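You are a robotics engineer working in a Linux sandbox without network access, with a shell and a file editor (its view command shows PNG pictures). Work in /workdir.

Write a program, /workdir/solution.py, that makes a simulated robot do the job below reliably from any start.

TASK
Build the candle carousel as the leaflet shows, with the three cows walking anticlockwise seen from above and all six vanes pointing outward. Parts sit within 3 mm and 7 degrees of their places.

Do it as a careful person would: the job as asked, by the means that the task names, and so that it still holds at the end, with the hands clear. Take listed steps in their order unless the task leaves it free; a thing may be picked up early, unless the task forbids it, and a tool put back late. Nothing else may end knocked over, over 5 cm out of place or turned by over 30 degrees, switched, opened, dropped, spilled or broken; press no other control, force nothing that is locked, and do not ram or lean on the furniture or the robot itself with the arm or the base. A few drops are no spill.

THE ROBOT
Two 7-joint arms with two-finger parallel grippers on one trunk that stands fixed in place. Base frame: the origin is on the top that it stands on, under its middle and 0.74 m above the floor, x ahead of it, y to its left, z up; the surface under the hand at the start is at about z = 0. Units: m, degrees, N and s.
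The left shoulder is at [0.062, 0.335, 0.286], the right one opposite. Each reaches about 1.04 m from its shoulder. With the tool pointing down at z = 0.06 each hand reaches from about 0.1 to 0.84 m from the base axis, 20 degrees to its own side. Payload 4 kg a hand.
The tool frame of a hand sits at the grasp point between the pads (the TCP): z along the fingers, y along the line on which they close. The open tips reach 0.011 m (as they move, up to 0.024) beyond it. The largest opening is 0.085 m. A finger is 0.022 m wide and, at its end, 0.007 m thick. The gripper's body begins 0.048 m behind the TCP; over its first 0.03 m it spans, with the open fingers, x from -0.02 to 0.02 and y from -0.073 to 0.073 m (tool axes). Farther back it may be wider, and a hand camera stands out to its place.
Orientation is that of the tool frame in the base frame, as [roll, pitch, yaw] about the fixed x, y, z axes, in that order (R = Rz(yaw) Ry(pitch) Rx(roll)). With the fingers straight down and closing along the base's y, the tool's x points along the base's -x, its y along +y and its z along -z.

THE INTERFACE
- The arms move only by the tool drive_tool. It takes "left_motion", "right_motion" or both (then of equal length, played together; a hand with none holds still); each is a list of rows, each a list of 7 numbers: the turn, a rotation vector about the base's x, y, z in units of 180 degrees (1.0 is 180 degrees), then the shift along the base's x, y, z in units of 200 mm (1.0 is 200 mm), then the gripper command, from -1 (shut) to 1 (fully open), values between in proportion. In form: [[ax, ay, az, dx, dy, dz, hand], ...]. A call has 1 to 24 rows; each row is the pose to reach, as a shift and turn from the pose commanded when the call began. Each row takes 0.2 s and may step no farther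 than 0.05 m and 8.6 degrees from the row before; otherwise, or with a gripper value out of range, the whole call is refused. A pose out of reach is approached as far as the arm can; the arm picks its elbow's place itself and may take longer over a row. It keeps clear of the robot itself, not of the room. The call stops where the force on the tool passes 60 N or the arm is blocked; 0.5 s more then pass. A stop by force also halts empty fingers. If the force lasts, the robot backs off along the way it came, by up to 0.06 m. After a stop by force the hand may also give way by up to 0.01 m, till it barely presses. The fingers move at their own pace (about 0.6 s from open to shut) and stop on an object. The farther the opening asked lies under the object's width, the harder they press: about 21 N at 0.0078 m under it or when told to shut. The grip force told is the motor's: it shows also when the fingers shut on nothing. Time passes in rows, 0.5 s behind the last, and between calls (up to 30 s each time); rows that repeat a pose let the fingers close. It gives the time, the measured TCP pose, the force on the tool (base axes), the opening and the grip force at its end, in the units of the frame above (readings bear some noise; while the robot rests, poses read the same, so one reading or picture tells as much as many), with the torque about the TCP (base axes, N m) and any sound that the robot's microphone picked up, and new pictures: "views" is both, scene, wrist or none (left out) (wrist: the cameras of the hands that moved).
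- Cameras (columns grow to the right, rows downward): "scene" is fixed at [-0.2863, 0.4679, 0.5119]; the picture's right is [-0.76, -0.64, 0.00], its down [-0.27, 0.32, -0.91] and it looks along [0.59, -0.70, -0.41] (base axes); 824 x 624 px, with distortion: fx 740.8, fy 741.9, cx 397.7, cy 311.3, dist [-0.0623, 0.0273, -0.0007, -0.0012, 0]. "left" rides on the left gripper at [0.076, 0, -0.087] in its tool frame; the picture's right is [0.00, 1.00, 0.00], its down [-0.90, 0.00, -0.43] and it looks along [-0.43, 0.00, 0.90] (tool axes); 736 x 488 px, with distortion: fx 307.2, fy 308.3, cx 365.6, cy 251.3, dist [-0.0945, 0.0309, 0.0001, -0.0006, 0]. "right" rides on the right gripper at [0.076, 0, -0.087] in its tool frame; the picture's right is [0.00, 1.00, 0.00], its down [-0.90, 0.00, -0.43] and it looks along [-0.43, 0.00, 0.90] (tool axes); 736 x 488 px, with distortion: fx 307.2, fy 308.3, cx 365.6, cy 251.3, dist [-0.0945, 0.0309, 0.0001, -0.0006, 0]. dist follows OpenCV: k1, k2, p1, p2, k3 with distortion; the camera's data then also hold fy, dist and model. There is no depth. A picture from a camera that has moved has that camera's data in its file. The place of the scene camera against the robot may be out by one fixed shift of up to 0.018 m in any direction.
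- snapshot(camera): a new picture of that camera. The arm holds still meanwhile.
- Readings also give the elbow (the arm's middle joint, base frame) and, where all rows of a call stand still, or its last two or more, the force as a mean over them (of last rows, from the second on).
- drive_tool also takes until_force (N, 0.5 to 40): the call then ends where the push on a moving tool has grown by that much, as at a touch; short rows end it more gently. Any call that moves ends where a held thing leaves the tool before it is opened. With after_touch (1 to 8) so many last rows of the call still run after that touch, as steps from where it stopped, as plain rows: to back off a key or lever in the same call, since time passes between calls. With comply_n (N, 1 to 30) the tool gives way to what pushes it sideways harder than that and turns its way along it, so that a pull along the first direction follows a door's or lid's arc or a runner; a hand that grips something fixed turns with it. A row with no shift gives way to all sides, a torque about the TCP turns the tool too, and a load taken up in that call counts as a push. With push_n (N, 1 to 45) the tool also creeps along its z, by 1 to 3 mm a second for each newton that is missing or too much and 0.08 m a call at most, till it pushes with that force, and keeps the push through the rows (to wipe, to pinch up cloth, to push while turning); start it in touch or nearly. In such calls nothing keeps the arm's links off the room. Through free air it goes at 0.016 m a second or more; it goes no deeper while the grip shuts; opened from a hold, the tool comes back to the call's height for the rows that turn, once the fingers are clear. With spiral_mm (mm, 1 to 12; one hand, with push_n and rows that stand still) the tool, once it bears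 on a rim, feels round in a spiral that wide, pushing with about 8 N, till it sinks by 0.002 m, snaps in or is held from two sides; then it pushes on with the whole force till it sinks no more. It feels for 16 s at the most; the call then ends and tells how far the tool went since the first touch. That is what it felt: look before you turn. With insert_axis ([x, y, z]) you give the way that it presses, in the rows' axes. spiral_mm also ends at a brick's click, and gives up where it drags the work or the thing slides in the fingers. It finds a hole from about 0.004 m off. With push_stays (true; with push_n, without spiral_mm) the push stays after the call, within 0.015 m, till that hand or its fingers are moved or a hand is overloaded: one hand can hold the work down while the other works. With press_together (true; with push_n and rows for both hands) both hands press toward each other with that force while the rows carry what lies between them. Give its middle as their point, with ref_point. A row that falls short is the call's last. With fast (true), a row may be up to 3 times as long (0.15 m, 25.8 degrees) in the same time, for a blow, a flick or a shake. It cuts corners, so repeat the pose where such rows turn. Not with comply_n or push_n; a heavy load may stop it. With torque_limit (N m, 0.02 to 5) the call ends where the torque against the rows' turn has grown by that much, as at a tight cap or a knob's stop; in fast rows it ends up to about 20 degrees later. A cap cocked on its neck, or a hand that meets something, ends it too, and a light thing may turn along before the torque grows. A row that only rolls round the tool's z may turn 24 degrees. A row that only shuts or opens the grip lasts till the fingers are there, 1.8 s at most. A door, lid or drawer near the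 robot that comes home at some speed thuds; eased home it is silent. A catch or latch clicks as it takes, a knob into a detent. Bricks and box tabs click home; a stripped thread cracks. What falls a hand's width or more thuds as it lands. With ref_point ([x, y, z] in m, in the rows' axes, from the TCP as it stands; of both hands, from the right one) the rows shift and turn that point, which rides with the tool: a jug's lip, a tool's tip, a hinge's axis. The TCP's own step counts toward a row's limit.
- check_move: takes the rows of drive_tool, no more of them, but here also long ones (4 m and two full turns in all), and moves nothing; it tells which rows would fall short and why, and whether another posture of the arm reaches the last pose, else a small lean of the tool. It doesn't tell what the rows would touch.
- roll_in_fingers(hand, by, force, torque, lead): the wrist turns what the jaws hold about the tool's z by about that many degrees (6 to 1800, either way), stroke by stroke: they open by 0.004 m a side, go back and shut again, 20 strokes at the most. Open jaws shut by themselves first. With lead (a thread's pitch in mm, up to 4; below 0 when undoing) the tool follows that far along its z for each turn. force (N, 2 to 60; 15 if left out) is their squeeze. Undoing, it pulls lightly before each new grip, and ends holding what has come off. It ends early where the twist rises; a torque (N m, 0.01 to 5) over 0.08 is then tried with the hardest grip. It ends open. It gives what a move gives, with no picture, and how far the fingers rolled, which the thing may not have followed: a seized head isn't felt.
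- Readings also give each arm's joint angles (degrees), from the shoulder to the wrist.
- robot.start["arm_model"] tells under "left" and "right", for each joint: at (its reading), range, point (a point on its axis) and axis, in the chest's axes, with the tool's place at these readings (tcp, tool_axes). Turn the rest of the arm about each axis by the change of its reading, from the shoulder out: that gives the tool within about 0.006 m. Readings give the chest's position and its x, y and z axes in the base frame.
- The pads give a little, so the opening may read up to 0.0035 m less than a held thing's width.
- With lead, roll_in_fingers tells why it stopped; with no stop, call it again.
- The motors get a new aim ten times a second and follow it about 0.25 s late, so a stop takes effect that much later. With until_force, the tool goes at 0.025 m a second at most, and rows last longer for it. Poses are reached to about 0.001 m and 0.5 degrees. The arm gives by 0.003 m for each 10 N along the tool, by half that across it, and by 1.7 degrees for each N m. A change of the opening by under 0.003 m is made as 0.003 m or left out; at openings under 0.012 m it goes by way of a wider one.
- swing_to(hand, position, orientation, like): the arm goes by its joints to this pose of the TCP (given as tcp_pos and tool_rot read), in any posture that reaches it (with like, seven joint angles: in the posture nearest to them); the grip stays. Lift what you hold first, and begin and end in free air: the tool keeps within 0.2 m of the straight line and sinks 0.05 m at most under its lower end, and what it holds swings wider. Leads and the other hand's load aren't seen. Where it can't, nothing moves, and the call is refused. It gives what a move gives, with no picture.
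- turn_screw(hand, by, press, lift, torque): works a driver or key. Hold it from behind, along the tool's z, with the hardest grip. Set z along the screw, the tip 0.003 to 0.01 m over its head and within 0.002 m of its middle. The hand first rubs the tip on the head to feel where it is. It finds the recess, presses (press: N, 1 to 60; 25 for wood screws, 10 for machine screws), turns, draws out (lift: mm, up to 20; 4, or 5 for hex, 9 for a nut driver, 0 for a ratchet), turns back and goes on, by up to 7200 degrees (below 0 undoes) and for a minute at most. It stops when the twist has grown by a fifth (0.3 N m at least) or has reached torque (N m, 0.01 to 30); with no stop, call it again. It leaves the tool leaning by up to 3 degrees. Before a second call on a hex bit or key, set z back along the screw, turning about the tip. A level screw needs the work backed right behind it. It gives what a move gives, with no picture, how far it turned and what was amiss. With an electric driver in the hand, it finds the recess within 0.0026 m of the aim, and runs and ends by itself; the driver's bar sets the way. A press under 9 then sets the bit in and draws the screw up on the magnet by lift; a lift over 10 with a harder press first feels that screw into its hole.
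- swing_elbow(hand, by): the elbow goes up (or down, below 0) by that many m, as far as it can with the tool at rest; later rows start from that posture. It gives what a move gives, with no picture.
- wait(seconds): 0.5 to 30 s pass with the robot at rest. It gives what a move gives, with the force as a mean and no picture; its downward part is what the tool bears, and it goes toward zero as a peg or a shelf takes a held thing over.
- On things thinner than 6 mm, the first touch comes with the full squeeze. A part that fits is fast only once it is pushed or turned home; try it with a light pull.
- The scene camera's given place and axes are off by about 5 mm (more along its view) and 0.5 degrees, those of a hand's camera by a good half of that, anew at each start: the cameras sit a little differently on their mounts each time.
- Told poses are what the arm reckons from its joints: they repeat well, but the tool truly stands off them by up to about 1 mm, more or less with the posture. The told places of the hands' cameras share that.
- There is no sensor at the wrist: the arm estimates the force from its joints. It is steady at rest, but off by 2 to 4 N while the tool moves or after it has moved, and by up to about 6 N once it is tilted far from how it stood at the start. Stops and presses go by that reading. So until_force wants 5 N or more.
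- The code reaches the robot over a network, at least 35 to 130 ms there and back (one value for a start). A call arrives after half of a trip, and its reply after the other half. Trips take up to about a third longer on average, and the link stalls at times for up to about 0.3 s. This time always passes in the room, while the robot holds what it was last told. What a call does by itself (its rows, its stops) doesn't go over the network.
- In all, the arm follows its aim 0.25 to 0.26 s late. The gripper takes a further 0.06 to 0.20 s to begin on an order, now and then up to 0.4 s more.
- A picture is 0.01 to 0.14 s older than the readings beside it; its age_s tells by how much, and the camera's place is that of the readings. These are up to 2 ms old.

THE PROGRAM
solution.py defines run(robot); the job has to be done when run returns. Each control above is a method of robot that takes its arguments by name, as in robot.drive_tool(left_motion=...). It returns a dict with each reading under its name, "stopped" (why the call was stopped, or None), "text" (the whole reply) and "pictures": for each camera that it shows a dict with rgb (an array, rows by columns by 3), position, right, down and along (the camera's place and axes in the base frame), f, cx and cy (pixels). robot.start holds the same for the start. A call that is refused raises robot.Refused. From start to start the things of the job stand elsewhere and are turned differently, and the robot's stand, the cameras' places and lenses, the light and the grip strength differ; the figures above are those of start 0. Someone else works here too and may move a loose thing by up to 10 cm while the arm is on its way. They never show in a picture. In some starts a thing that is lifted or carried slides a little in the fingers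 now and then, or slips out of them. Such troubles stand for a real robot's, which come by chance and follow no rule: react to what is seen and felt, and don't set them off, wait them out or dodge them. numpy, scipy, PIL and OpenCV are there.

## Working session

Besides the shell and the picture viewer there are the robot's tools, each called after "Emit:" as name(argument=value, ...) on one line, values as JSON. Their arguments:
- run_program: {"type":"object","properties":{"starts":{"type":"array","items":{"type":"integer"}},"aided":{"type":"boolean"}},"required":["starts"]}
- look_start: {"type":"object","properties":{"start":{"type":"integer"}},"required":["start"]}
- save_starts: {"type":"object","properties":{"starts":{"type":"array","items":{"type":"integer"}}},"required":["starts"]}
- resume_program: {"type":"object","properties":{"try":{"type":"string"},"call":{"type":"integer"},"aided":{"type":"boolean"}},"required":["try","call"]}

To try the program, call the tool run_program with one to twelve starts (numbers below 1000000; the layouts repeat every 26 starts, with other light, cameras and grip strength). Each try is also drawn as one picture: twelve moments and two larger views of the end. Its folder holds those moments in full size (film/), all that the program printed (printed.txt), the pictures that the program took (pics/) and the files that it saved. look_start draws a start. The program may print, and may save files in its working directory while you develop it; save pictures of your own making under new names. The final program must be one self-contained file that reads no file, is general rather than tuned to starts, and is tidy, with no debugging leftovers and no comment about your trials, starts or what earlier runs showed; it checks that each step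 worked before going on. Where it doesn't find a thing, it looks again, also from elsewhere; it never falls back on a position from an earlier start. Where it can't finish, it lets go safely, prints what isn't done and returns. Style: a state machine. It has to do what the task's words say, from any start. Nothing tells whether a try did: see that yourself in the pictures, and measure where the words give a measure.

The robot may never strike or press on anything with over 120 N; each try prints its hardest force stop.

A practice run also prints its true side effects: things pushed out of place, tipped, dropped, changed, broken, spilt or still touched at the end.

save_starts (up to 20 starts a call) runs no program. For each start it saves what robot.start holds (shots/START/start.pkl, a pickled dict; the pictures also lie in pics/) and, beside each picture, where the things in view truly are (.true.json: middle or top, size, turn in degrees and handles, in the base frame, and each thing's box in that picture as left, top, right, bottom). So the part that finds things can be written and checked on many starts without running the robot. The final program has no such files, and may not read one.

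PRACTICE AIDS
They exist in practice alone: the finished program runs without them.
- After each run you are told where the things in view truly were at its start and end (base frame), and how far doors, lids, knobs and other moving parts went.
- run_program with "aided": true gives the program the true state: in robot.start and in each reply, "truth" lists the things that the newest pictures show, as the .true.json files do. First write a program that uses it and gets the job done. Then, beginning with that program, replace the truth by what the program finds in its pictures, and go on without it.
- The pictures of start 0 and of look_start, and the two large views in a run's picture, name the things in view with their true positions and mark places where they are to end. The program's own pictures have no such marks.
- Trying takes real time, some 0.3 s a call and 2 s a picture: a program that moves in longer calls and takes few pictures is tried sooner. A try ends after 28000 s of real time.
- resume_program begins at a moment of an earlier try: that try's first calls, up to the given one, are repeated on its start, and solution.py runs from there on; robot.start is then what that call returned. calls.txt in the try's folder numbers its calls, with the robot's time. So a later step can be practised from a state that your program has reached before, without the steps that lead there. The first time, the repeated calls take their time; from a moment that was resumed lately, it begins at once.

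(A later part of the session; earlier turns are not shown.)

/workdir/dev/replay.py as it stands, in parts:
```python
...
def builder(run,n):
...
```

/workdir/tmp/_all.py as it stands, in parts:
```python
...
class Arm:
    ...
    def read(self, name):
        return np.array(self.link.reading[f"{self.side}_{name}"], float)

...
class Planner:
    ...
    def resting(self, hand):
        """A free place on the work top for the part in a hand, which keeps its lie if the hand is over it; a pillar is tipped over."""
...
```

View /workdir/runs/017_start42/film.png

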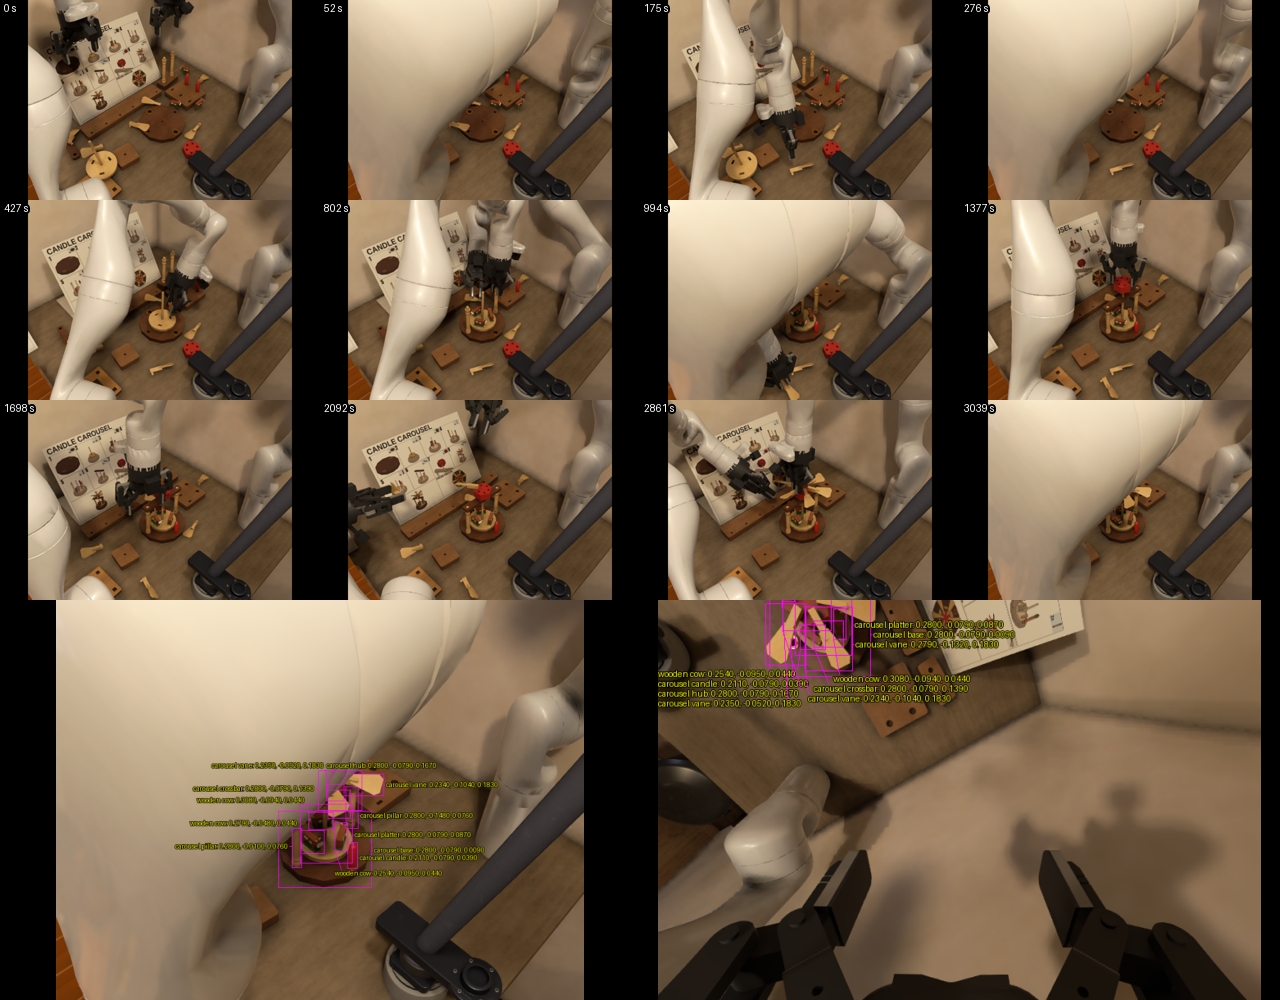

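```bash
cd /workdir && cat src/l_plan.py
```

```text
# ------------------------------------------------------------------ choosing grasps, postures and places

PASS_COST = 2.0
HOVER = 4 * MM
TABLE_MIDDLE = np.array([0.28, 0, 0])
Pick = collections.namedtuple("Pick", "cost hand part grasp posture to_build")
Drag = collections.namedtuple("Drag", "cost hand part tool posture way")
Fitting = collections.namedtuple("Fitting", "cost seat same grasp posture")
Meeting = collections.namedtuple("Meeting", "cost grasp giving taking")
Resting = collections.namedtuple("Resting", "cost place posture")


def cheapest(options, count=1, usable=bool):
    """The cheapest usable one of the first so many options that are not None, or else of the next so many."""
    options, found = filter(None, options), None
    for _ in range(3):
        found = found or next(filter(usable, sorted(itertools.islice(options, count), key=lambda option: option[0])[:4]), None)
    return found


def posture_for(hand, poses, world):
    """The cost of the best posture at the first pose from which straight moves reach the others, and that posture."""
    for q, cost in itertools.islice(zip(*hand.postures(poses[0], world)), 5):
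        if hand.follow(q, poses[1:], world) is not None:
            return 0.3 * cost, q
    return None


class Planner:
    def __init__(self, scene, hands):
        self.scene, self.hands = scene, hands
        self.tried, self.takers_for = [], {}

    def room_for(self, hand, *without):
        """The world of one hand while the other is parked."""
        return self.scene.solids(*without) + hand.other.solids(hand.other.parked(), hand_solids(OPEN), 0.01)

    def next_move(self):
        """What brings the job on: clearing the site and what the carousel would hem in, then fetching a part that is due."""
        scene, kind = self.scene, self.scene.open_seats()[0].kind
        on_site, due = scene.on_site(), [part for part in scene.loose() if part.kind is kind]
        if not due:
            raise Trouble(f"no {kind.name} was found")
        if len(on_site) > 1 or on_site and on_site[0] not in due:
            return self.fetch(on_site, False)
        return self.fetch([part for part in scene.loose() if part not in due and self.hemmed_in(part)], False) or self.fetch(on_site or due, True)

    def hemmed_in(self, part):
        """Whether a part lies so near the base that it will be hard to get at when its turn comes."""
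        if norm(part.middle - self.scene.of(BASE)[0].middle) > 0.18:
            return False
        fixed = self.scene.solids(*self.scene.loose())
        now, later = (self.pick_costs(part, world).min() for world in (fixed, fixed + self.scene.carousel(part.kind)))
        return later > 1.9 and (later > now + 0.5 or np.isinf(now))

    def fetch(self, parts, to_build):
        """The pick that gets hold of one of these parts, or else the pick or drag that helps to free one."""
        scene, centre = self.scene, self.scene.of(BASE)[0].middle
        covering = [other for part in parts for other in scene.lying_on(part)]
        free = sorted((part for part in parts if not scene.lying_on(part)),
                      key=lambda part: self.pick_costs(part, scene.solids(part)).min() + 10 * norm(part.middle - centre))
        hindering = (other for part in parts for other in self.hindering(part, to_build))
        return (cheapest((self.pick(part, to_build) for part in free), 2)
                or cheapest(self.pick(part, False) for part in itertools.chain(covering, hindering, parts))
                or cheapest(map(self.drag, covering + parts)))

    def hindering(self, part, to_build):
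        """The loose neighbours of a part without which it could be picked up."""
        things = self.scene.things
        near = [other for other in self.scene.loose() if other is not part and clearance(part.kind.solids, part.place, other.solids(), 0.1)[0] < 0.08]
        for other in sorted(near, key=lambda other: norm(other.middle - part.middle)):
            self.scene.things = [thing for thing in things if thing is not other]
            freed = self.pick(part, to_build)
            self.scene.things = things
            if freed:
                yield other

    def goals(self, part):
        return [(seat, same) for seat in self.scene.open_seats() if seat.kind is part.kind for same in same_places(part.kind)]

    def fitting_costs(self, part, grasps):
        """For each goal and grasp, what speaks against building the part in so."""
        goals, world = self.goals(part), self.scene.solids(part)
        costs = np.full((len(goals), len(grasps)), np.inf)
        for row, (seat, same) in zip(costs, goals):
            row[grasps.final] = grasps[grasps.final].building(part.kind, self.scene.goal(seat) @ same, world)
        return costs

    def takers(self, part):
        """Grasps worth passing the part to, and for each hand what it costs to build it in by way of each."""
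        key = part.kind, len(self.scene.built)
        if key not in self.takers_for:
            grasps, world = grasps_of(part.kind), self.scene.solids(part)
            final = grasps[grasps.final]
            costs = final.costs + np.min([final.building(part.kind, self.scene.goal(seat), world) for seat in self.scene.open_seats()], 0)
            last = final[final.best(costs, 3, 60)]
            takers = last + grasps[grasps.best(grasps.costs, 1)]
            rests = np.full((2, len(takers)), np.inf)
            for side, i in itertools.product(range(2), range(len(last))):
                fitting = self.fitting(self.hands[side], part, last[i])
                rests[side, i] = fitting.cost if fitting else np.inf
            steps = takers.passing(takers) + takers.costs + PASS_COST
            for _ in range(2):
                rests = np.minimum(rests, (steps + rests[::-1, None]).min(2))
            self.takers_for[key] = takers, rests + takers.costs + PASS_COST
        return self.takers_for[key]

    def pick_costs(self, part, world):
        grasps = grasps_of(part.kind)
        costs = grasps.costs + grasps.strain(part.place, world)
        tools = part.place @ grasps.tools
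        for tool in self.tried:
            costs += 2 * ((norm(tools[:, :3, 3] - tool[:3, 3]) < 0.015) & (np.abs(tools[:, :3, 1] @ tool[:3, 1]) > 0.9)
                          & (tools[:, :3, 2] @ tool[:3, 2] > 0.9))
        return costs

    def pick(self, part, to_build):
        """The best way to pick up a part, with a view to building it in or only to moving it aside."""
        costs = self.pick_costs(part, self.scene.solids(part))
        chosen = grasps_of(part.kind).best(costs, 4, 160)
        grasps, costs = grasps_of(part.kind)[chosen], costs[chosen]

        def option(hand, i, rest, direct):
            tool, world = part.place @ grasps.tools[i], self.room_for(hand, part)
            entry = way_out(tool, -tool[:3, 2], hand_solids(grasps.openings[i]), self.scene.solids(), STAND_OFF)
            found = posture_for(hand, [entry, tool, shift(0.06 * Z) @ tool], world)
            if found and direct:
                fitting = self.fitting(hand, part, grasps[i])
                found, rest = fitting and found, fitting and fitting.cost
            return found and Pick(costs[i] + found[0] + rest, hand, part, grasps[i], found[1], to_build)

        def best(rests, direct=False):
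            order = sorted(np.argwhere(np.isfinite(rests)), key=lambda pair: costs[pair[1]] + rests[pair[0], pair[1]])
            return cheapest((option(self.hands[side], i, rests[side, i], direct) for side, i in order), 10,
                            lambda pick: pick.hand.route(pick.posture, self.room_for(pick.hand), pick.grasp.openings[0]))

        if not to_build or not len(grasps):
            return best(np.zeros((2, len(grasps))))
        plan = best(np.tile(self.fitting_costs(part, grasps).min(0), (2, 1)), True)
        if plan and plan.cost < costs[0] + PASS_COST + 2:
            return plan
        takers, rests = self.takers(part)
        return cheapest([plan, best((grasps.passing(takers) + rests[::-1, None]).min(2) + 0.5)], 2)

    def ways_out(self, part):
        """The best few free ways to slide a part, each with what it will then cost to pick it up."""
        start, beside = part.place, join([self.scene.room()] + [thing.solids() for thing in self.scene.others(part)])
        touch = min(clearance(part.kind.solids, start, beside)[0], 2 * MM) - 1.5 * MM
        ways = [length * level(degrees) for degrees in range(0, 360, 20) for length in (0.025, 0.05, 0.09)]
        ways = [way for way in ways if clearance(part.kind.solids, [shift(k / 8 * way) @ start for k in range(1, 9)], beside).min() > touch]

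        def rough(way):
            there = Thing(part.kind, shift(way) @ start)
            return (min(self.pick_costs(there, TABLE + beside).min(), 8) - 30 * clearance(part.kind.solids, there.place, beside, 0.04)[0]
                    + 20 * norm(there.middle - TABLE_MIDDLE))

        def close(way):
            part.place = shift(way) @ start
            pick = self.pick(part, False)
            part.place = start
            return (pick.cost if pick else 8) + 10 * norm(way) + 10 * norm(part.middle + way - TABLE_MIDDLE), way

        return sorted(map(close, sorted(ways, key=rough)[:12]), key=lambda way: way[0])[:4]

    def drag(self, part):
        """How to draw a part that cannot be gripped to where it can, with the shut fingers pressed on it."""
        scene, pads, world = self.scene, hand_solids(0), self.scene.solids(part)
        leans = [(0, 0)] + list(itertools.product((18, 32), range(0, 360, 45)))
        over = shift(apply(part.place, part.shape.pieces[0].mean(0)) + 0.03 * Z)
        tools = np.array([over @ turn(level(about_axis), lean) @ turn(Z, heading) @ turn(X, 180) @ shift(-tip_reach(0) * Z)
                          for lean, about_axis in leans for heading in range(0, 360, 30)])
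        for _ in range(6):
            tools[:, 2, 3] -= clearance(pads, tools, part.solids())
        room = np.min([clearance(pads, tools @ shift(-step * Z), world, 0.012) for step in (0, 0.025, STAND_OFF)], 0)

        def options(gain, way):
            gaps = np.min([room] + [clearance(pads, shift(share * way) @ tools, world, 0.012) for share in (0.5, 1)], 0)
            costs = gain + 0.004 / np.maximum(gaps, MM) + (np.arccos(-tools[:, 2, 2].clip(-1, 1)) / 0.5) ** 2
            return [(cost, way, tool, hand) for cost, tool in zip(costs[gaps > 2 * MM], tools[gaps > 2 * MM]) for hand in self.hands]

        def option(cost, way, tool, hand):
            entry = way_out(tool, -tool[:3, 2], pads, scene.solids(), STAND_OFF)
            found = posture_for(hand, [entry, tool, shift(way) @ tool, shift(way + 0.04 * Z) @ tool], self.room_for(hand, part))
            return found and Drag(cost + found[0], hand, part, tool, found[1], way)

        order = sorted((each for way in self.ways_out(part) for each in options(*way)), key=lambda each: each[0])
        return cheapest(itertools.starmap(option, order), 8, lambda drag: drag.hand.route(drag.posture, self.room_for(drag.hand), 0))

    def fitting(self, hand, part, grasp, now=False):
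        """The best seat for a part that is held so, and the posture over it; for now, with a free way there."""
        narrow = Grasps(grasp.tools, grasp.widths, np.minimum(grasp.widths + 4 * MM, OPEN), grasp.costs, grasp.final)
        grasps = grasp + narrow
        goals, costs, world = self.goals(part), self.fitting_costs(part, grasps) + [0, 0.3], self.room_for(hand, part)
        loaded = hand_solids(grasp.widths[0]) + part.kind.solids.at(inverse(grasp.tools[0]))

        def option(k, i):
            seat, same = goals[k]
            tool = self.scene.goal(seat) @ same @ grasp.tools[0]
            entry = way_out(self.scene.mouths(seat)[0] @ same @ grasp.tools[0], Z, loaded, world, 0.02)
            found = posture_for(hand, [entry, tool, tool @ shift(-STAND_OFF * Z)], world)
            return found and Fitting(costs[k, i] + found[0], seat, same, grasps[i], found[1])

        best = costs.min(1)
        return cheapest((option(k, costs[k].argmin()) for k in np.argsort(best)[:np.isfinite(best).sum()]), 6,
                        lambda fitting: not now or hand.route(fitting.posture, world))

    def passing(self, giver):
        """The best way to pass on the part in a hand."""
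        takers, rests = self.takers(giver.part)
        costs = giver.grasp.passing(takers)[0] + rests[self.hands.index(giver.other)]
        return cheapest((self.meeting(giver, takers[i], costs[i]) for i in takers.best(costs, 1, 16)), 3)

    def meeting(self, giver, grasp, cost):
        """Where the hands can meet, low over the work top and with each arm on its own side."""
        taker, world = giver.other, self.scene.solids(giver.part)
        give, take = giver.grasp.tools[0], grasp.tools[0]
        apart = give[:3, 2] - take[:3, 2]
        upward = -give[:3, 2] - take[:3, 2] + 0.05 * give[:3, 0]
        own = frame(upward, apart, (give[:3, 3] + take[:3, 3]) / 2)
        spots = np.array(list(itertools.product((0.24, 0.32), (-0.1, 0.02, 0.1, 0.18), (0.09, 0.13, 0.18, 0.24, 0.3),
                                                (-35, 0, 35), (-40, -20, 0, 20, 40), (-20, 0, 20))))
        side = 90 if taker.side == "left" else -90
        places = np.array([upright(spot[:3], side + spot[3]) @ turn(X, spot[4]) @ turn(Y, spot[5]) for spot in spots]) @ inverse(own)
        stand_off = take @ shift(-1.6 * STAND_OFF * Z)
        both = join([giver.hand().at(give), giver.hand().at(give @ shift(-STAND_OFF * Z)),
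                     hand_solids(grasp.openings[0]).at(take), hand_solids(grasp.openings[0]).at(stand_off)])
        over_base = norm(spots[:, :2] - self.scene.of(BASE)[0].place[:2, 3]) < 0.12
        wishes = 5 * spots[:, 2] + np.abs(spots[:, 3:]) @ [0.004, 0.005, 0.006] + over_base + np.abs(spots[:, 1] - 0.05)
        wishes[clearance(both, places, world, 0.03) < 0.025] = np.inf

        def option(k):
            giving = posture_for(giver, [places[k] @ give, places[k] @ give @ shift(-STAND_OFF * Z)], world + taker.column)
            if giving:
                taking = posture_for(taker, [places[k] @ stand_off, places[k] @ take], world + giver.solids(giving[1], PALM))
                return taking and Meeting(cost + 0.5 * (wishes[k] + giving[0] + taking[0]), grasp, giving[1], taking[1])

        return cheapest(map(option, np.argsort(wishes)[:min(np.isfinite(wishes).sum(), 80)]), 8,
                        lambda meeting: giver.route(meeting.giving, self.room_for(giver, giver.part)))

    def resting(self, hand):
        """A free place on the work top for the part in a hand, which keeps its lie if the hand is over it; a pillar is tipped over."""
        part, scene = hand.part, self.scene
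        loaded, world = hand.hand().at(hand.grasp.tools[0]), self.room_for(hand, part)
        lies = [pose(part.place[:3, :3]) @ shift(-part.shape.middle)]
        if hand.tool[2, 2] > -0.5:
            lies = [align(hand.tool[:3, 2], -Z) @ lies[0]]
        if part.kind is PILLAR and abs(part.place[2, 2]) > 0.5:
            lies = [turn(level(degrees), 65) @ lies[0] for degrees in range(0, 360, 90)]
        lies = [shift((0.1 + MM - clearance(loaded, shift(0.1 * Z) @ lie, TABLE, 1)[0]) * Z) @ lie for lie in lies]
        spots = np.array(list(itertools.product(np.arange(0.12, 0.46, 0.02), np.arange(scene.wall + 0.12, 0.3, 0.02), [0], range(0, 360, 45))))
        places = (np.array([upright(spot[:3], spot[3]) for spot in spots])[:, None] @ np.array(lies)).reshape(-1, 4, 4)
        standing_about = join([scene.room(), hand.column, hand.other.column] + [thing.solids() for thing in scene.others(part)])
        gaps = clearance(part.kind.solids, places, standing_about, 0.05)
        from_site = norm(places[:, :2, 3] - scene.of(BASE)[0].place[:2, 3])
        costs = 60 * (0.05 - gaps) + 30 * np.maximum(0.19 - from_site, 0) + 3 * norm(places[:, :2, 3] - TABLE_MIDDLE[:2])
        costs[gaps < 0.008] = np.inf
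        later = world + scene.carousel()

        def option(k):
            tool, strain = places[k] @ hand.grasp.tools[0], hand.grasp.strain(shift(2 * MM * Z) @ places[k], later, 100)[0]
            found = np.isfinite(strain) and posture_for(hand, [way_out(tool, Z, hand.hand(), world, 0.03), tool, tool @ shift(-STAND_OFF * Z)], world)
            return found and Resting(costs[k] + strain + found[0], places[k], found[1])

        return cheapest(map(option, np.argsort(costs)[:min(np.isfinite(costs).sum(), 400)]), 12, lambda resting: hand.route(resting.posture, world))

    def lookout(self, holder, seat):
        """A posture of the free arm from which its camera sees the held part go into its seat."""
        watcher, part = holder.other, holder.part
        goal = self.scene.goal(seat)
        lift = part.middle[2] - apply(goal, part.shape.middle)[2]
        seated = shift(-lift * Z) @ holder.tool
        things = self.scene.solids(part)
        swept = join([holder.hand().at(holder.tool), holder.hand().at(seated), hand_solids(holder.grasp.openings[0]).at(seated @ shift(-STAND_OFF * Z))])
        world = things + swept + holder.solids()
        hover = shift((seat.depth + HOVER) * Z)
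        centre = goal[:3, 3] + (seat.depth / 2 + HOVER) * Z
        marks = apply(hover @ shift(-lift * Z) @ part.place, part.shape.patches[0][::2])
        weights = 1 / np.maximum(norm(marks - centre), 0.015)
        hiding = Hulls.around(hand_solids(holder.width).at(hover @ seated) + join(thing.solids() for thing in self.scene.others(part)))
        own_sight = unit((apply(hover @ seated, CAMERA[:3, 3]) - centre) * [1, 1, 0])
        tools, wishes = [], []
        for azimuth, elevation in itertools.product(range(0, 360, 15), (20, 30, 42, 54)):
            way = unit(level(azimuth) + math.tan(math.radians(elevation)) * Z)
            wish = 5 * np.average(hiding.hide(marks, centre + 0.17 * way, 2 * MM), weights=weights) + 1.5 * (way @ own_sight) ** 2 + elevation / 50
            for distance, aside, roll in itertools.product((0.14, 0.17, 0.21), ((0, -22), (0, 0), (28, -10), (-28, -10)), range(0, 360, 45)):
                camera = frame(-way, np.cross(Z, way), centre + distance * way) @ turn(Z, roll) @ turn(X, aside[1]) @ turn(Y, aside[0])
                tools.append(camera @ inverse(CAMERA))
                wishes.append(wish + 8 * distance)
        tools = np.array(tools)
        wishes = np.array(wishes) + (np.arccos(-tools[:, 2, 2]) / 1.1) ** 2
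        wrists = tools[:, :3, 3] - 0.3 * tools[:, :3, 2]
        own_side = (wrists - centre) @ unit(watcher.kin.shoulder - holder.kin.shoulder)
        wishes += 3 * np.maximum(norm(wrists - watcher.kin.shoulder) - 0.5, 0) + 5 * np.maximum(0.12 - own_side, 0)
        order = np.argsort(wishes)[:3000]
        order = order[clearance(watcher.hand(), tools[order], world, 0.02) > 0.015]

        def option(k):
            found = posture_for(watcher, tools[k:k + 1], world)
            return found and (wishes[k] + found[0], found[1])

        found = cheapest(map(option, order[:600]), 16, lambda found: watcher.route(found[1], watcher.surroundings()))
        return found[1] if found else watcher.parked()
```

```bash
cd /workdir && export OPENBLAS_NUM_THREADS=1 && cat > tmp/t47.py <<'E'
exec(open('/workdir/dev/replay.py').read())
import resource
b=builder('017_start47',523);t=time.time()
p=b.planner.resting(b.holder);print(p and p.place[:3,3],time.time()-t,resource.getrusage(0).ru_maxrss/1e3,'MB')
E
timeout 300 python3 tmp/t47.py; cat src/b_solids.py | sed -n 1,90p
```

```text
[0.11 0.08 0.01] 8.887571811676025 1159.2 MB


# ------------------------------------------------------------------ solids and clearances

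class Solids:
    """A set of rounded boxes; it can stand for spheres and capsules too."""

    def __init__(self, poses=(), halves=(), radii=()):
        self.poses = np.reshape(poses, (-1, 4, 4))
        self.halves = np.reshape(halves, (-1, 3))
        self.radii = np.reshape(radii, -1)

    def __add__(self, other):
        return join([self, other])

    def __len__(self):
        return len(self.radii)

    def at(self, t):
        return Solids(t @ self.poses, self.halves, self.radii)

    def grown(self, margin):
        return Solids(self.poses, self.halves, self.radii + margin)

    def only(self, chosen):
        return Solids(self.poses[chosen], self.halves[chosen], self.radii[chosen])


def join(sets):
    sets = list(sets) or [Solids()]
    return Solids(*(np.concatenate([getattr(s, name) for s in sets]) for name in ("poses", "halves", "radii")))


def block(low, high, radius=0.0):
    low, high = np.array(low, float), np.array(high, float)
    return Solids(shift((low + high) / 2), np.abs(high - low) / 2, radius)


def rod(a, b, radius, across=(0.0, 0.0)):
    """A capsule from a to b; with across, a bar of these half widths, the first along x."""
    a, b = np.array(a, float), np.array(b, float)
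    side = X if abs(unit(b - a)[0]) < 0.9 else Y
    return Solids(frame(b - a, side, (a + b) / 2), (*across, norm(b - a) / 2), radius)


def disc(apothem, low, high, sides=12, phase=0.0):
    half = apothem * math.tan(math.pi / sides)
    slab = block((-apothem, -half, low), (apothem, half, high))
    return join(slab.at(turn(Z, phase + 360 * k / sides)) for k in range(sides // 2))


def pair_gaps(pose_a, half_a, pose_b, half_b):
    """The widest separation of two boxes over their likely separating axes, pair by pair."""
    r = pose_a[:, :3, :3].transpose(0, 2, 1) @ pose_b[:, :3, :3]
    d = np.einsum("nji,nj->ni", pose_a[:, :3, :3], pose_b[:, :3, 3] - pose_a[:, :3, 3])
    on_b = d
    for _ in range(3):
        on_a = np.clip(on_b, -half_a, half_a)
        on_b = d + np.einsum("nij,nj->ni", r, np.clip(np.einsum("nji,nj->ni", r, on_a - d), -half_b, half_b))
    sides = r.transpose(0, 2, 1)
    crossed = np.cross(np.eye(3)[None, :, None], sides[:, None]).reshape(-1, 9, 3)
    axes = np.concatenate([np.broadcast_to(np.eye(3), sides.shape), sides, crossed, (on_b - on_a)[:, None]], 1)
    length = norm(axes)
    gaps = np.abs(axes @ d[..., None]) - np.abs(axes) @ half_a[..., None] - np.abs(axes @ r) @ half_b[..., None]
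    return np.where(length > 1e-6, gaps[..., 0] / np.maximum(length, 1e-6), -1.0).max(1)


def gaps_of(poses, solids, world, cap):
    """For n placings of all the solids (n, solids, 4, 4), the least gap to the world, up to cap."""
    least = np.full(len(poses), float(cap))
    if not len(world) or not len(poses):
        return least
    size = (np.abs(poses[..., :3, :3]) @ solids.halves[..., None])[..., 0] + solids.radii[:, None] + cap
    world_size = (np.abs(world.poses[:, :3, :3]) @ world.halves[..., None])[..., 0] + world.radii[:, None]
    low, high = poses[..., :3, 3] - size, poses[..., :3, 3] + size
    world_low, world_high = world.poses[:, :3, 3] - world_size, world.poses[:, :3, 3] + world_size
    g, w = np.nonzero(((low.min(0)[:, None] < world_high) & (high.max(0)[:, None] > world_low)).all(2))
    n, k = np.nonzero(((low[:, g] < world_high[w]) & (high[:, g] > world_low[w])).all(2))
    for i in range(0, len(n), 20000):
        a, b, c = n[i:i + 20000], g[k[i:i + 20000]], w[k[i:i + 20000]]
        gaps = pair_gaps(poses[a, b], solids.halves[b], world.poses[c], world.halves[c])
        np.minimum.at(least, a, gaps - solids.radii[b] - world.radii[c])
    return least


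def clearance(solids, places, world, cap=0.02):
    """The least gap between the world and the solids at each of these places, up to cap."""
    places = np.reshape(places, (-1, 4, 4))
    return gaps_of(places[:, None] @ solids.poses, solids, world, cap)
```

```bash
cd /workdir && (dmesg 2>/dev/null | tail -n 3); cat src/h_arm.py; grep -h REFUSED runs/017_start*/log.txt | head -n 3 | cut -c1-600
```

```text
# ------------------------------------------------------------------ one arm

class Trouble(Exception):
    """A step did not go as planned."""


SWIVELS = np.arange(-75, 76, 15)
JOINT_COST = np.array([1.0, 1.0, 0.7, 0.7, 0.4, 0.5, 0.25])
LONGEST_SWING = np.radians([50, 45, 60, 55, 90, 80, 130])


class Arm:
    """Postures, routes and moves of one arm, kept clear of the solids it is given."""

    def __init__(self, link, side):
        self.link, self.side = link, side
        start = link.reading
        chest = pose(np.array(start["chest axes"]).T, start["chest position"])
        self.kin = Kinematics(start["arm_model"][side], chest)
        p, axes = self.kin.points, self.kin.axes
        self.column = rod(p[0] * [1, 1, 0], p[1], 0.055) + rod(p[1] - 0.01 * Z, p[1], 0.075)
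        self.limbs = join([rod(p[1] + 0.05 * Z, p[3], 0.056),
                           rod(p[3] - 0.028 * axes[3], p[3] + 0.028 * axes[3], 0.056),
                           rod(p[3], p[5], 0.049),
                           rod(p[5] - 0.025 * axes[5], p[5] + 0.025 * axes[5], 0.046),
                           rod(p[5], p[5] + 0.07 * Z, 0.052)])
        self.limb_links = [1, 2, 3, 4, 5]
        self.aim = self.tool
        self.opening = OPEN
        self.load = Solids()

    def read(self, name):
        return np.array(self.link.reading[f"{self.side}_{name}"], float)

    @property
    def tool(self):
        return pose(Rotation.from_euler("xyz", self.read("tool_rot"), degrees=True).as_matrix(), self.read("tcp_pos"))

    @property
    def joints(self):
        return np.radians(self.read("joint angles"))

    @property
    def width(self):
        return round(float(self.read("gripper_width")), 4)

    def hand(self, widest=OPEN):
        return hand_solids(min(max(self.width, self.opening), widest)) + self.load

    def moved(self):
        """Called after each move."""

    def solids(self, q=None, hand=None, margin=0.0):
        """The whole arm in a posture, as an obstacle for the other one."""
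        links, tools = self.kin.forward((self.joints if q is None else q)[None])
        limbs = Solids(links[0, self.limb_links] @ self.limbs.poses, self.limbs.halves, self.limbs.radii)
        return (self.column + limbs).grown(margin) + (self.hand() if hand is None else hand).at(tools[0])

    def limb_gaps(self, q, world, cap=0.05):
        """Clearance of the links from the world, and of the hand from its own shoulder."""
        links, tools = self.kin.forward(q)
        gaps = gaps_of(links[:, self.limb_links] @ self.limbs.poses, self.limbs, world, cap)
        gaps = np.minimum(gaps, clearance(PALM, tools, self.column, cap))
        upper_arm = np.linalg.inv(links[:, 1]) @ tools
        return np.minimum(gaps, clearance(PALM, upper_arm, self.limbs.only([0]), cap))

    def postures(self, target, world, near=None):
        """Postures that reach a pose with the links clear, and their costs, the best first."""
        q = self.kin.guesses(target, SWIVELS)
        q = q[self.kin.room(q) > 0.08]
        if len(q):
            q, reached = self.kin.solve(target, q, 3)
            q = q[reached & (self.kin.room(q) > 0.12)]
        if not len(q):
            return q, np.zeros(0)
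        gaps = self.limb_gaps(q, world)
        elbow = self.kin.shoulder[2] + self.kin.upper * np.cos(q[:, 1])
        cost = (0.25 * np.abs(q - (self.joints if near is None else near)) @ JOINT_COST
                + 30 * (0.05 - gaps) + 4 * np.maximum(0.45 - self.kin.room(q), 0)
                + 4 * np.maximum(0.58 - elbow, 0) + 3 * np.maximum(0.35 - np.abs(q[:, 5]), 0)
                + 3 * np.maximum(0.4 - q[:, 3], 0) + 0.6 * (q[:, 1] < 0))
        order = [i for i in np.argsort(cost) if gaps[i] > 0.015]
        return q[order], cost[order]

    def follow(self, q, targets, world):
        """The posture after straight moves through these poses, or None if a limit or solid is in the way."""
        here, trace = self.kin.tool_at(q), [q]
        for target in targets:
            distance, angle = difference(here, target)
            count = math.ceil(max(distance / 0.04, angle / 12, 1e-3))
            for k in range(1, count + 1):
                q, reached = self.kin.solve(between(here, target, k / count), q[None], 3)
                q = q[0]
                if not reached[0] or self.kin.room(q) < 0.07:
                    return None
                trace.append(q)
            here = target
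        return q if self.limb_gaps(np.array(trace), world).min() > 0.012 else None

    def gaps_along(self, q, world, hand):
        """How much room a posture leaves; the links are thicker than they need be, so theirs counts for more."""
        tools = self.kin.forward(q)[1]
        return np.minimum(self.limb_gaps(q, world, 0.02) + 0.01, clearance(hand, tools, world + self.column, 0.03))

    def route(self, goal, world, opening=OPEN, seed=0):
        """Postures to pass on a free way to the goal posture, with the fingers no wider than so, or None."""
        start, hand, random = self.joints, self.hand(opening), np.random.default_rng(seed)
        ends = np.array([start, goal])
        end_gaps = self.gaps_along(ends, world, hand)

        def free(a, b):
            q = np.linspace(a, b, int(np.abs(b - a).max() / 0.035) + 2)
            away = np.abs(q[:, None] - ends).max(2)
            wanted = np.minimum(0.025, (np.minimum(end_gaps, 0.02) - 0.004 + 0.05 * away).min(1))
            return all((self.gaps_along(q[k::4], world, hand) > wanted[k::4]).all() for k in (2, 0, 1, 3) if k < len(q))

        if free(start, goal):
            return [goal]
        trees = [[(start, None)], [(goal, None)]]
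        for tree in trees:
            root = tree[0][0]
            tool = self.kin.tool_at(root)
            for way, step in itertools.product((unit(self.kin.shoulder * [0, 1, 0] - tool[:3, 3] + 0.4 * Z), -tool[:3, 2], Z), (0.05, 0.11, 0.2)):
                q, reached = self.kin.solve(shift(step * way) @ tool, root[None], 6)
                node = min(tree, key=lambda n: np.abs(n[0] - q[0]) @ JOINT_COST)
                if reached[0] and self.kin.room(q[0]) > 0.05 and free(node[0], q[0]):
                    tree.append((q[0], node))
        pairs = sorted(itertools.product(*trees), key=lambda pair: self.length(self.joined(*pair)))
        meeting = next((pair for pair in pairs[1:] if free(pair[0][0], pair[1][0])), None)
        for attempt in range(0 if meeting else 900):
            grow, other = trees[attempt % 2], trees[1 - attempt % 2]
            wish = start + random.random() * (goal - start) + random.normal(0, min(0.25 + attempt / 500, 0.9), 7)
            wish = np.clip(wish, *(self.kin.limits + [0.1, -0.1]).T)
            node = min(grow, key=lambda n: np.abs(n[0] - wish) @ JOINT_COST)
            step = node[0] + (wish - node[0]) * min(1, 0.6 / np.abs(wish - node[0]).max())
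            if free(node[0], step):
                grow.append((step, node))
                near = min(other, key=lambda n: np.abs(n[0] - step) @ JOINT_COST)
                if free(step, near[0]):
                    meeting = (near, grow[-1]) if attempt % 2 else (grow[-1], near)
                    break
        return meeting and self.shortened(self.shortened(self.joined(*meeting)[::-1], free)[::-1], free)[1:]

    @staticmethod
    def joined(first, second):
        """The postures from the root of one tree by way of two nodes to the root of the other."""
        def branch(node):
            return [node[0]] + (branch(node[1]) if node[1] else [])
        return branch(first)[::-1] + branch(second)

    @staticmethod
    def length(path):
        return norm(np.diff(path, axis=0) * JOINT_COST).sum()

    @staticmethod
    def shortened(path, free):
        """The path with its corners cut."""
        path = [q for a, b in zip(path, path[1:]) for q in np.linspace(a, b, 3, endpoint=False)] + path[-1:]
        kept, i = path[:1], 0
        while i < len(path) - 1:
            i = next(j for j in range(len(path) - 1, i, -1) if j <= i - i % 3 + 3 or free(path[i], path[j]))
            kept.append(path[i])
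        return kept

    def swing(self, q):
        """Go straight in joint space, in pieces so short that the arm has no call to seek a way of its own."""
        tools = self.kin.forward(np.linspace(self.joints, q, 9))[1][:, :3, 3]
        short = ((np.abs(q - self.joints) < LONGEST_SWING).all() and norm(tools - np.linspace(tools[0], tools[-1], 9)).max() < 0.1
                 and tools[:, 2].min() > min(tools[0, 2], tools[-1, 2]) - 0.025)
        target = self.kin.tool_at(q)
        if short:
            try:
                self.link.call("swing_to", hand=self.side, position=target[:3, 3].tolist(), like=np.degrees(q).tolist(),
                               orientation=Rotation.from_matrix(target[:3, :3]).as_euler("xyz", degrees=True).tolist())
            except Trouble:
                if np.abs(q - self.joints).max() < 0.2:
                    raise
                short = False
        if not short:
            self.swing((self.joints + q) / 2)
            return self.swing(q)
        elbows = apply(self.kin.forward(q[None])[0][0, 2], self.kin.points[3]), self.read("elbow")
        astray = self.link.reading["stopped"] or difference(self.tool, target)[0] > 0.01 or math.dist(*elbows) > 0.04
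        self.aim = self.tool if astray else target
        self.moved()
        if astray:
            raise Trouble(f"the {self.side} arm did not get where it was sent")

    def travel(self, goal, world):
        path = next(filter(None, (self.route(goal, world, seed=seed) for seed in range(4))), None)
        if path is None:
            raise Trouble(f"the {self.side} arm has no free way")
        for q in path:
            self.swing(q)

    def drive(self, targets, **options):
        """One call that passes these poses, one to a row; tells why it stopped, if it did."""
        grip = 2 * self.opening / OPEN - 1
        rows = [[*(rotation_vector(t @ inverse(self.aim)) / np.pi).tolist(),
                 *((t[:3, 3] - self.aim[:3, 3]) / 0.2).tolist(), grip] for t in targets]
        stopped = self.link.call("drive_tool", **{self.side + "_motion": rows}, **options)["stopped"]
        self.aim = targets[-1]
        self.moved()
        if stopped or difference(self.tool, self.aim)[0] > 0.004:
            self.aim = self.tool
        return stopped

    def slide(self, target, pace=0.025, **options):
        """Move the tool straight to a pose, so many metres to a row."""
        start = self.aim
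        distance, angle = difference(start, target)
        count = math.ceil(max(distance / pace, angle / 6, 1e-3))
        rows = [between(start, target, k / count) for k in range(1, count + 1)]
        for i in range(0, count, 24):
            stopped = self.drive(rows[i:i + 24], **options)
            if stopped:
                return stopped
        return None

    def set_fingers(self, opening):
        self.opening = float(np.clip(opening, 0, OPEN))
        self.drive([self.aim] * 2)


class Link:
    """The robot's interface, with the newest readings kept."""

    def __init__(self, robot):
        self.robot, self.reading = robot, dict(robot.start)

    def call(self, name, **arguments):
        try:
            reply = getattr(self.robot, name)(**arguments)
        except self.robot.Refused as refusal:
            raise Trouble(f"{name} was refused: {refusal}") from None
        self.reading.update(reply)
        return reply
[249 411s 593r]   REFUSED swing_to {'hand': 'left', 'position': [0.474434533857398, -0.044807487087890285, 0.18354769672683813], 'like': [-4.939001021854334, 41.43755526155579, -32.74903532912121, 107.62042246481164, -63.29556675293284, 32.86776618956045, 26.620459864333153], 'orientation': [126.95482993332327, 7.631720209221941, 6.297641516805621]} swing_to was refused: it found no way there; nothing moved [array([ 19.2,  46.2, -41. ,  84.4, -87.4,  -5.3,  17.8]), array([ -25.9,  -20.2,  -25.2,   76. ,   -0.4,  104.9, -113. ])]
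[266 438s 627r]   REFUSED swing_to {'hand': 'right', 'position': [0.31527321551337195, 0.15651205097614418, 0.17629614022593232], 'like': [19.079305693922578, 40.81308572086514, -23.099378508725568, 117.67053905139723, -94.62279214255737, 39.758226457193686, -68.25151063156527], 'orientation': [129.88861354724602, 39.35888876470356, -139.47755257842329]} swing_to was refused: it found no way there; nothing moved [array([-30.3,  39.9, -20.3, 117.9, -43. ,  72.1,  29. ]), array([ 23.2,  42.3, -21.3, 118.1, -88.4,  42.9, -59.7])]
[268 439s 636r]   REFUSED swing_to {'hand': 'right', 'position': [0.31536684727567216, 0.15697762238167656, 0.1764131151866118], 'like': [19.067540280947714, 41.06900651133889, -22.98456598865324, 117.99253476955921, -95.81473040942895, 40.274589747874415, -67.02034741979111], 'orientation': [129.242966611155, 39.604487932356896, -140.16791801464475]} swing_to was refused: it found no way there; nothing moved [array([-30.3,  39.9, -20.3, 117.9, -43. ,  72.1,  29. ]), array([ 23.2,  42.3, -21.2, 118.1, -88.4,  42.9, -59.7])]
```

```bash
cd /workdir && grep -E "PICK|DRAG|PASS_ON|ENTER|TROUBLE|END|LAY_DOWN|SURVEY|sight|measure|CARRY|RELEASE" runs/017_start30/log.txt | cut -c1-190; cat src/g_kinematics.py
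```

```text
[0 0s 0r] SURVEY 
[52 133s 263r] PICK left vane ASIDE at [302.23 -33.07   9.98] up[ 0.09 -0.96  0.25] cost 2.36 w12 o26 z[0. 1. 0.] x[ 1. -0.  0.] tip[16.   0.5  6.2]
[56 167s 277r]   sight vane (-0.8 -0.1 -0.4 / 0.4 0.1 0.8) s0.89/c0.96 s0.59/c0.53 s0.42/c0.80
[61 174s 282r]   measure 1 vane (0.9 -0.4 -0.2 / -0.0 -0.1 -0.4) s0.83/c0.63
[61 174s 282r] LAY_DOWN 
[64 178s 288r]   measure 1 vane (0.3 0.1 0.7 / 0.4 0.2 -0.0) s0.85/c0.57
[68 183s 292r]   sight vane (-0.8 9.6 -1.5 / 1.2 -11.3 2.8) s0.85/c0.90 s0.43/c0.73 s0.45/c0.73
[68 183s 294r] PICK right platter at [171.38 129.93  90.56] up[-0.13 -0.11  0.99] cost 0.97 w8 o22 z[ 0.  0. -1.] x[-1.  0.  0.] tip[  0.   0. 100.]
[74 197s 301r]   sight platter (-0.3 -0.4 0.5 / -0.0 0.2 -0.1) s0.91/c0.99
[79 203s 306r]   measure 1 platter (0.1 0.4 0.0 / -0.1 -0.2 0.1) s0.86/c0.85
[79 203s 306r] CARRY seat 0 cost 0.52 w8 o22 z[-0.  0. -1.] x[-1. -0.  0.] tip[ 0.25 -0.25 99.84]
[86 216s 320r]   measure 2 platter (-0.8 0.8 0.2 / 0.0 -0.1 0.0) s0.93/c0.80 parent (-0.1 -0.1 0.7 / 0.1 0.1 0.0) s0.91 | off (-0.7 -0.2 31.5 / -0.2 0.0 0.1)
[89 217s 323r]   measure 2 platter (-0.0 -0.2 0.1 / -0.0 -0.0 0.0) s0.92/c0.79 parent (0.2 0.0 0.0 / 0.1 -0.1 -0.0) s0.90 | off (-0.2 -0.8 19.9 / -0.2 0.1 0.2)
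[115 234s 341r]   ENTER platter 0 [0. 0. 0.] IN (-0.3 0.1 -0.0 / 0.1 0.0 0.1)
[115 234s 341r] RELEASE 
[119 238s 345r]   measure 2 platter (-0.3 -0.7 -0.7 / -0.1 0.1 0.0) s0.93/c0.91 parent (0.3 -0.2 -0.5 / 0.0 0.0 0.0) s0.90 | off (-0.0 -0.2 -0.2 / -0.1 -0.0 0.1)
[119 238s 367r] PICK left cow at [ 151.65 -278.92   20.34] up[ 0.01 -0.02  1.  ] cost 2.82 w12 o26 z[ 0.71  0.   -0.71] x[-0.71  0.   -0.71] tip[ 1.66  0.   14.34]
[124 260s 380r] TROUBLE swing_to was refused: it found no way there; nothing moved
[125 261s 381r] SURVEY 
[178 386s 480r] PICK left cow at [ 151.97 -278.69   21.02] up[ 0.   -0.01  1.  ] cost 2.75 w12 o26 z[ 0.71  0.   -0.71] x[-0.71  0.   -0.71] tip[ 1.66  0.   14.34]
[183 402s 490r] TROUBLE swing_to was refused: it found no way there; nothing moved
[184 405s 492r] SURVEY 
[237 526s 595r] PICK left cow at [ 151.52 -279.12   20.84] up[-0.   -0.06  1.  ] cost 3.06 w12 o26 z[ 0.71  0.   -0.71] x[-0.71  0.   -0.71] tip[ 1.66  0.   14.34]
[243 544s 605r] TROUBLE swing_to was refused: it found no way there; nothing moved
[243 544s 605r] SURVEY 
[293 664s 707r] PICK left cow at [ 151.81 -279.13   20.97] up[ 0.01 -0.05  1.  ] cost 3.11 w12 o26 z[ 0.71  0.   -0.71] x[-0.71  0.   -0.71] tip[ 1.66  0.   14.34]
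[298 682s 719r] TROUBLE swing_to was refused: it found no way there; nothing moved
[298 682s 719r] SURVEY 
[347 793s 811r] PICK left cow at [ 152.1  -278.9    20.99] up[ 0.02 -0.02  1.  ] cost 3.09 w12 o26 z[ 0.71  0.   -0.71] x[-0.71  0.   -0.71] tip[ 1.66  0.   14.34]
[352 811s 819r] TROUBLE swing_to was refused: it found no way there; nothing moved
[353 812s 819r] SURVEY 
[409 947s 934r] PICK left cow at [ 151.94 -278.93   21.08] up[ 0.01 -0.03  1.  ] cost 3.07 w12 o26 z[ 0.71  0.   -0.71] x[-0.71  0.   -0.71] tip[ 1.66  0.   14.34]
[414 966s 942r] TROUBLE swing_to was refused: it found no way there; nothing moved
[415 969s 943r] SURVEY 
[467 1081s 1027r] PICK left cow at [ 151.88 -278.61   20.82] up[ 0.   -0.01  1.  ] cost 2.74 w12 o26 z[ 0.71  0.   -0.71] x[-0.71  0.   -0.71] tip[ 1.66  0.   14.34]
[471 1097s 1034r] TROUBLE swing_to was refused: it found no way there; nothing moved
[471 1097s 1034r] SURVEY 
[523 1211s 1128r] PICK left cow at [ 151.98 -278.84   21.21] up[ 0.01 -0.03  1.  ] cost 3.10 w12 o26 z[ 0.71  0.   -0.71] x[-0.71  0.   -0.71] tip[ 1.66  0.   14.34]
[527 1229s 1136r] TROUBLE swing_to was refused: it found no way there; nothing moved
[527 1229s 1136r] SURVEY 
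[578 1354s 1512r] PICK left cow at [ 151.55 -279.19   21.03] up[ 0.   -0.05  1.  ] cost 2.93 w12 o26 z[ 0.71  0.   -0.71] x[-0.71  0.   -0.71] tip[ 1.66  0.   14.34]
[582 1395s 1531r] TROUBLE swing_to was refused: it found no way there; nothing moved
[582 1395s 1531r] SURVEY 
[623 1510s 1607r] TROUBLE swing_to was refused: it found no way there; nothing moved
[623 1510s 1607r] SURVEY 
[674 1653s 1736r] PICK left cow at [ 136.43 -311.44    7.99] up[ 0.02  1.   -0.04] cost 10.89 w42 o56 z[ 0.   -0.87  0.5 ] x[0.   0.5  0.87] tip[ 2.35  1.9  31.39]
[679 1697s 1757r]   sight cow (0.1 -2.8 1.5 / -9.0 -0.2 0.3) s0.86/c0.73 s0.63/c0.29
[682 1708s 1762r] TROUBLE the left hand shut to 0 mm instead of 42
[684 1711s 1764r] SURVEY 
[734 1846s 1886r] PICK left cow at [ 136.1  -311.63    7.39] up[ 0.    1.   -0.02] cost 12.70 w42 o56 z[ 0.   -0.87  0.5 ] x[0.   0.5  0.87] tip[ 2.35  4.07 30.14]
[739 1890s 1907r]   sight cow (-0.2 0.9 -0.1 / 1.9 -0.4 0.2) s0.82/c0.65 s0.60/c0.29
[743 1902s 1913r] TROUBLE the left hand shut to 0 mm instead of 42
[750 1915s 1921r] END 1


# ------------------------------------------------------------------ kinematics

def spin(axis, angles):
    """Rotation matrices about one axis for many angles."""
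    k = np.cross(np.eye(3), axis)
    a = np.asarray(angles)[..., None, None]
    return np.eye(3) + np.sin(a) * k + (1 - np.cos(a)) * (k @ k)


class Kinematics:
    """One arm, with joint angles in radians and poses in the base frame."""

    def __init__(self, model, chest):
        self.limits = np.radians(model["range"])
        self.points = apply(chest, model["point"])
        self.axes = unit(np.array(model["axis"]) @ chest[:3, :3].T)
        self.tool = chest @ frame(model["tool_axes"][2], np.array(model["tool_axes"][0]), model["tcp"])
        links, tools = self.forward(-np.radians(model["at"])[None])
        self.points = np.array([apply(t, p) for t, p in zip(links[0], self.points)])
        self.axes = np.array([t[:3, :3] @ a for t, a in zip(links[0], self.axes)])
        self.tool = tools[0]
        self.shoulder = self.points[1]
        self.upper = norm(self.points[3] - self.points[1])
        self.fore = norm(self.points[5] - self.points[3])
        self.hand = norm(self.tool[:3, 3] - self.points[5])
        self.senses = np.sign(self.axes.sum(1))

    def forward(self, q):
        """How each link has moved from the stretched-up posture, and the tool's pose."""
        steps = np.zeros((len(q), 7, 4, 4))
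        steps[..., 3, 3] = 1
        for j in range(7):
            r = spin(self.axes[j], q[:, j])
            steps[:, j, :3, :3] = r
            steps[:, j, :3, 3] = self.points[j] - r @ self.points[j]
            if j:
                steps[:, j] = steps[:, j - 1] @ steps[:, j]
        return steps, steps[:, 6] @ self.tool

    def tool_at(self, q):
        return self.forward(np.asarray(q)[None])[1][0]

    def room(self, q):
        """How far the joints are from their limits at the least."""
        return np.minimum(q - self.limits[:, 0], self.limits[:, 1] - q).min(-1)

    def guesses(self, target, swivels):
        """Closed-form postures that leave out the small sideways offsets of the links."""
        reach = target[:3, 3] - self.hand * target[:3, 2] - self.shoulder
        d = norm(reach)
        bend = (d * d - self.upper ** 2 - self.fore ** 2) / (2 * self.upper * self.fore)
        if abs(bend) >= 1:
            return np.zeros((0, 7))
        u = reach / d
        v = unit(Z - u * u[2])
        along = (d * d + self.upper ** 2 - self.fore ** 2) / (2 * d)
        a = np.radians(swivels)[:, None]
        elbow = along * u + math.sqrt(self.upper ** 2 - along ** 2) * (np.cos(a) * v + np.sin(a) * np.cross(u, v))
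        q = np.zeros((len(elbow), 7))
        q[:, 0] = np.arctan2(elbow[:, 1], elbow[:, 0])
        q[:, 1] = np.arccos(np.clip(elbow[:, 2] / self.upper, -1, 1))
        r = spin(Z, q[:, 0]) @ spin(Y, q[:, 1])
        fore = np.einsum("nji,nj->ni", r, reach - elbow)
        q[:, 2] = np.arctan2(fore[:, 1], fore[:, 0])
        q[:, 3] = math.acos(bend)
        r = r @ spin(Z, q[:, 2]) @ spin(Y, q[:, 3])
        wrist = r.transpose(0, 2, 1) @ target[:3, :3] @ self.tool[:3, :3].T
        q[:, 4] = np.arctan2(wrist[:, 1, 2], wrist[:, 0, 2])
        q[:, 5] = np.arccos(np.clip(wrist[:, 2, 2], -1, 1))
        q[:, 6] = np.arctan2(wrist[:, 2, 1], -wrist[:, 2, 0])
        q = np.vstack([q, q * [1, -1, 1, 1, 1, 1, 1] + [np.pi, 0, np.pi, 0, 0, 0, 0]])
        q = np.vstack([q, q * [1, 1, 1, 1, 1, -1, 1] + [0, 0, 0, 0, np.pi, 0, np.pi]])
        return wrapped(q * self.senses, 2 * np.pi)

    def solve(self, target, q, rounds=4):
        """Bring each posture to the target by least joint motion; also tells which got there."""
        q = np.array(q, float)
        for k in range(rounds + 1):
            links, tools = self.forward(q)
            miss = np.hstack([0.3 * rotation_vector(target[..., :3, :3] @ tools[:, :3, :3].transpose(0, 2, 1)),
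                              target[..., :3, 3] - tools[:, :3, 3]])
            if k == rounds or np.abs(miss).max() < 2e-5:
                break
            axes = np.einsum("njab,jb->nja", links[..., :3, :3], self.axes)
            points = np.einsum("njab,jb->nja", links[..., :3, :3], self.points) + links[..., :3, 3]
            jacobian = np.concatenate([0.3 * axes, np.cross(axes, tools[:, None, :3, 3] - points)], 2)
            gram = jacobian.transpose(0, 2, 1) @ jacobian + 1e-5 * np.eye(6)
            q += np.clip((jacobian @ np.linalg.solve(gram, miss[..., None]))[..., 0], -0.4, 0.4)
        return q, norm(miss) < 5e-4
```

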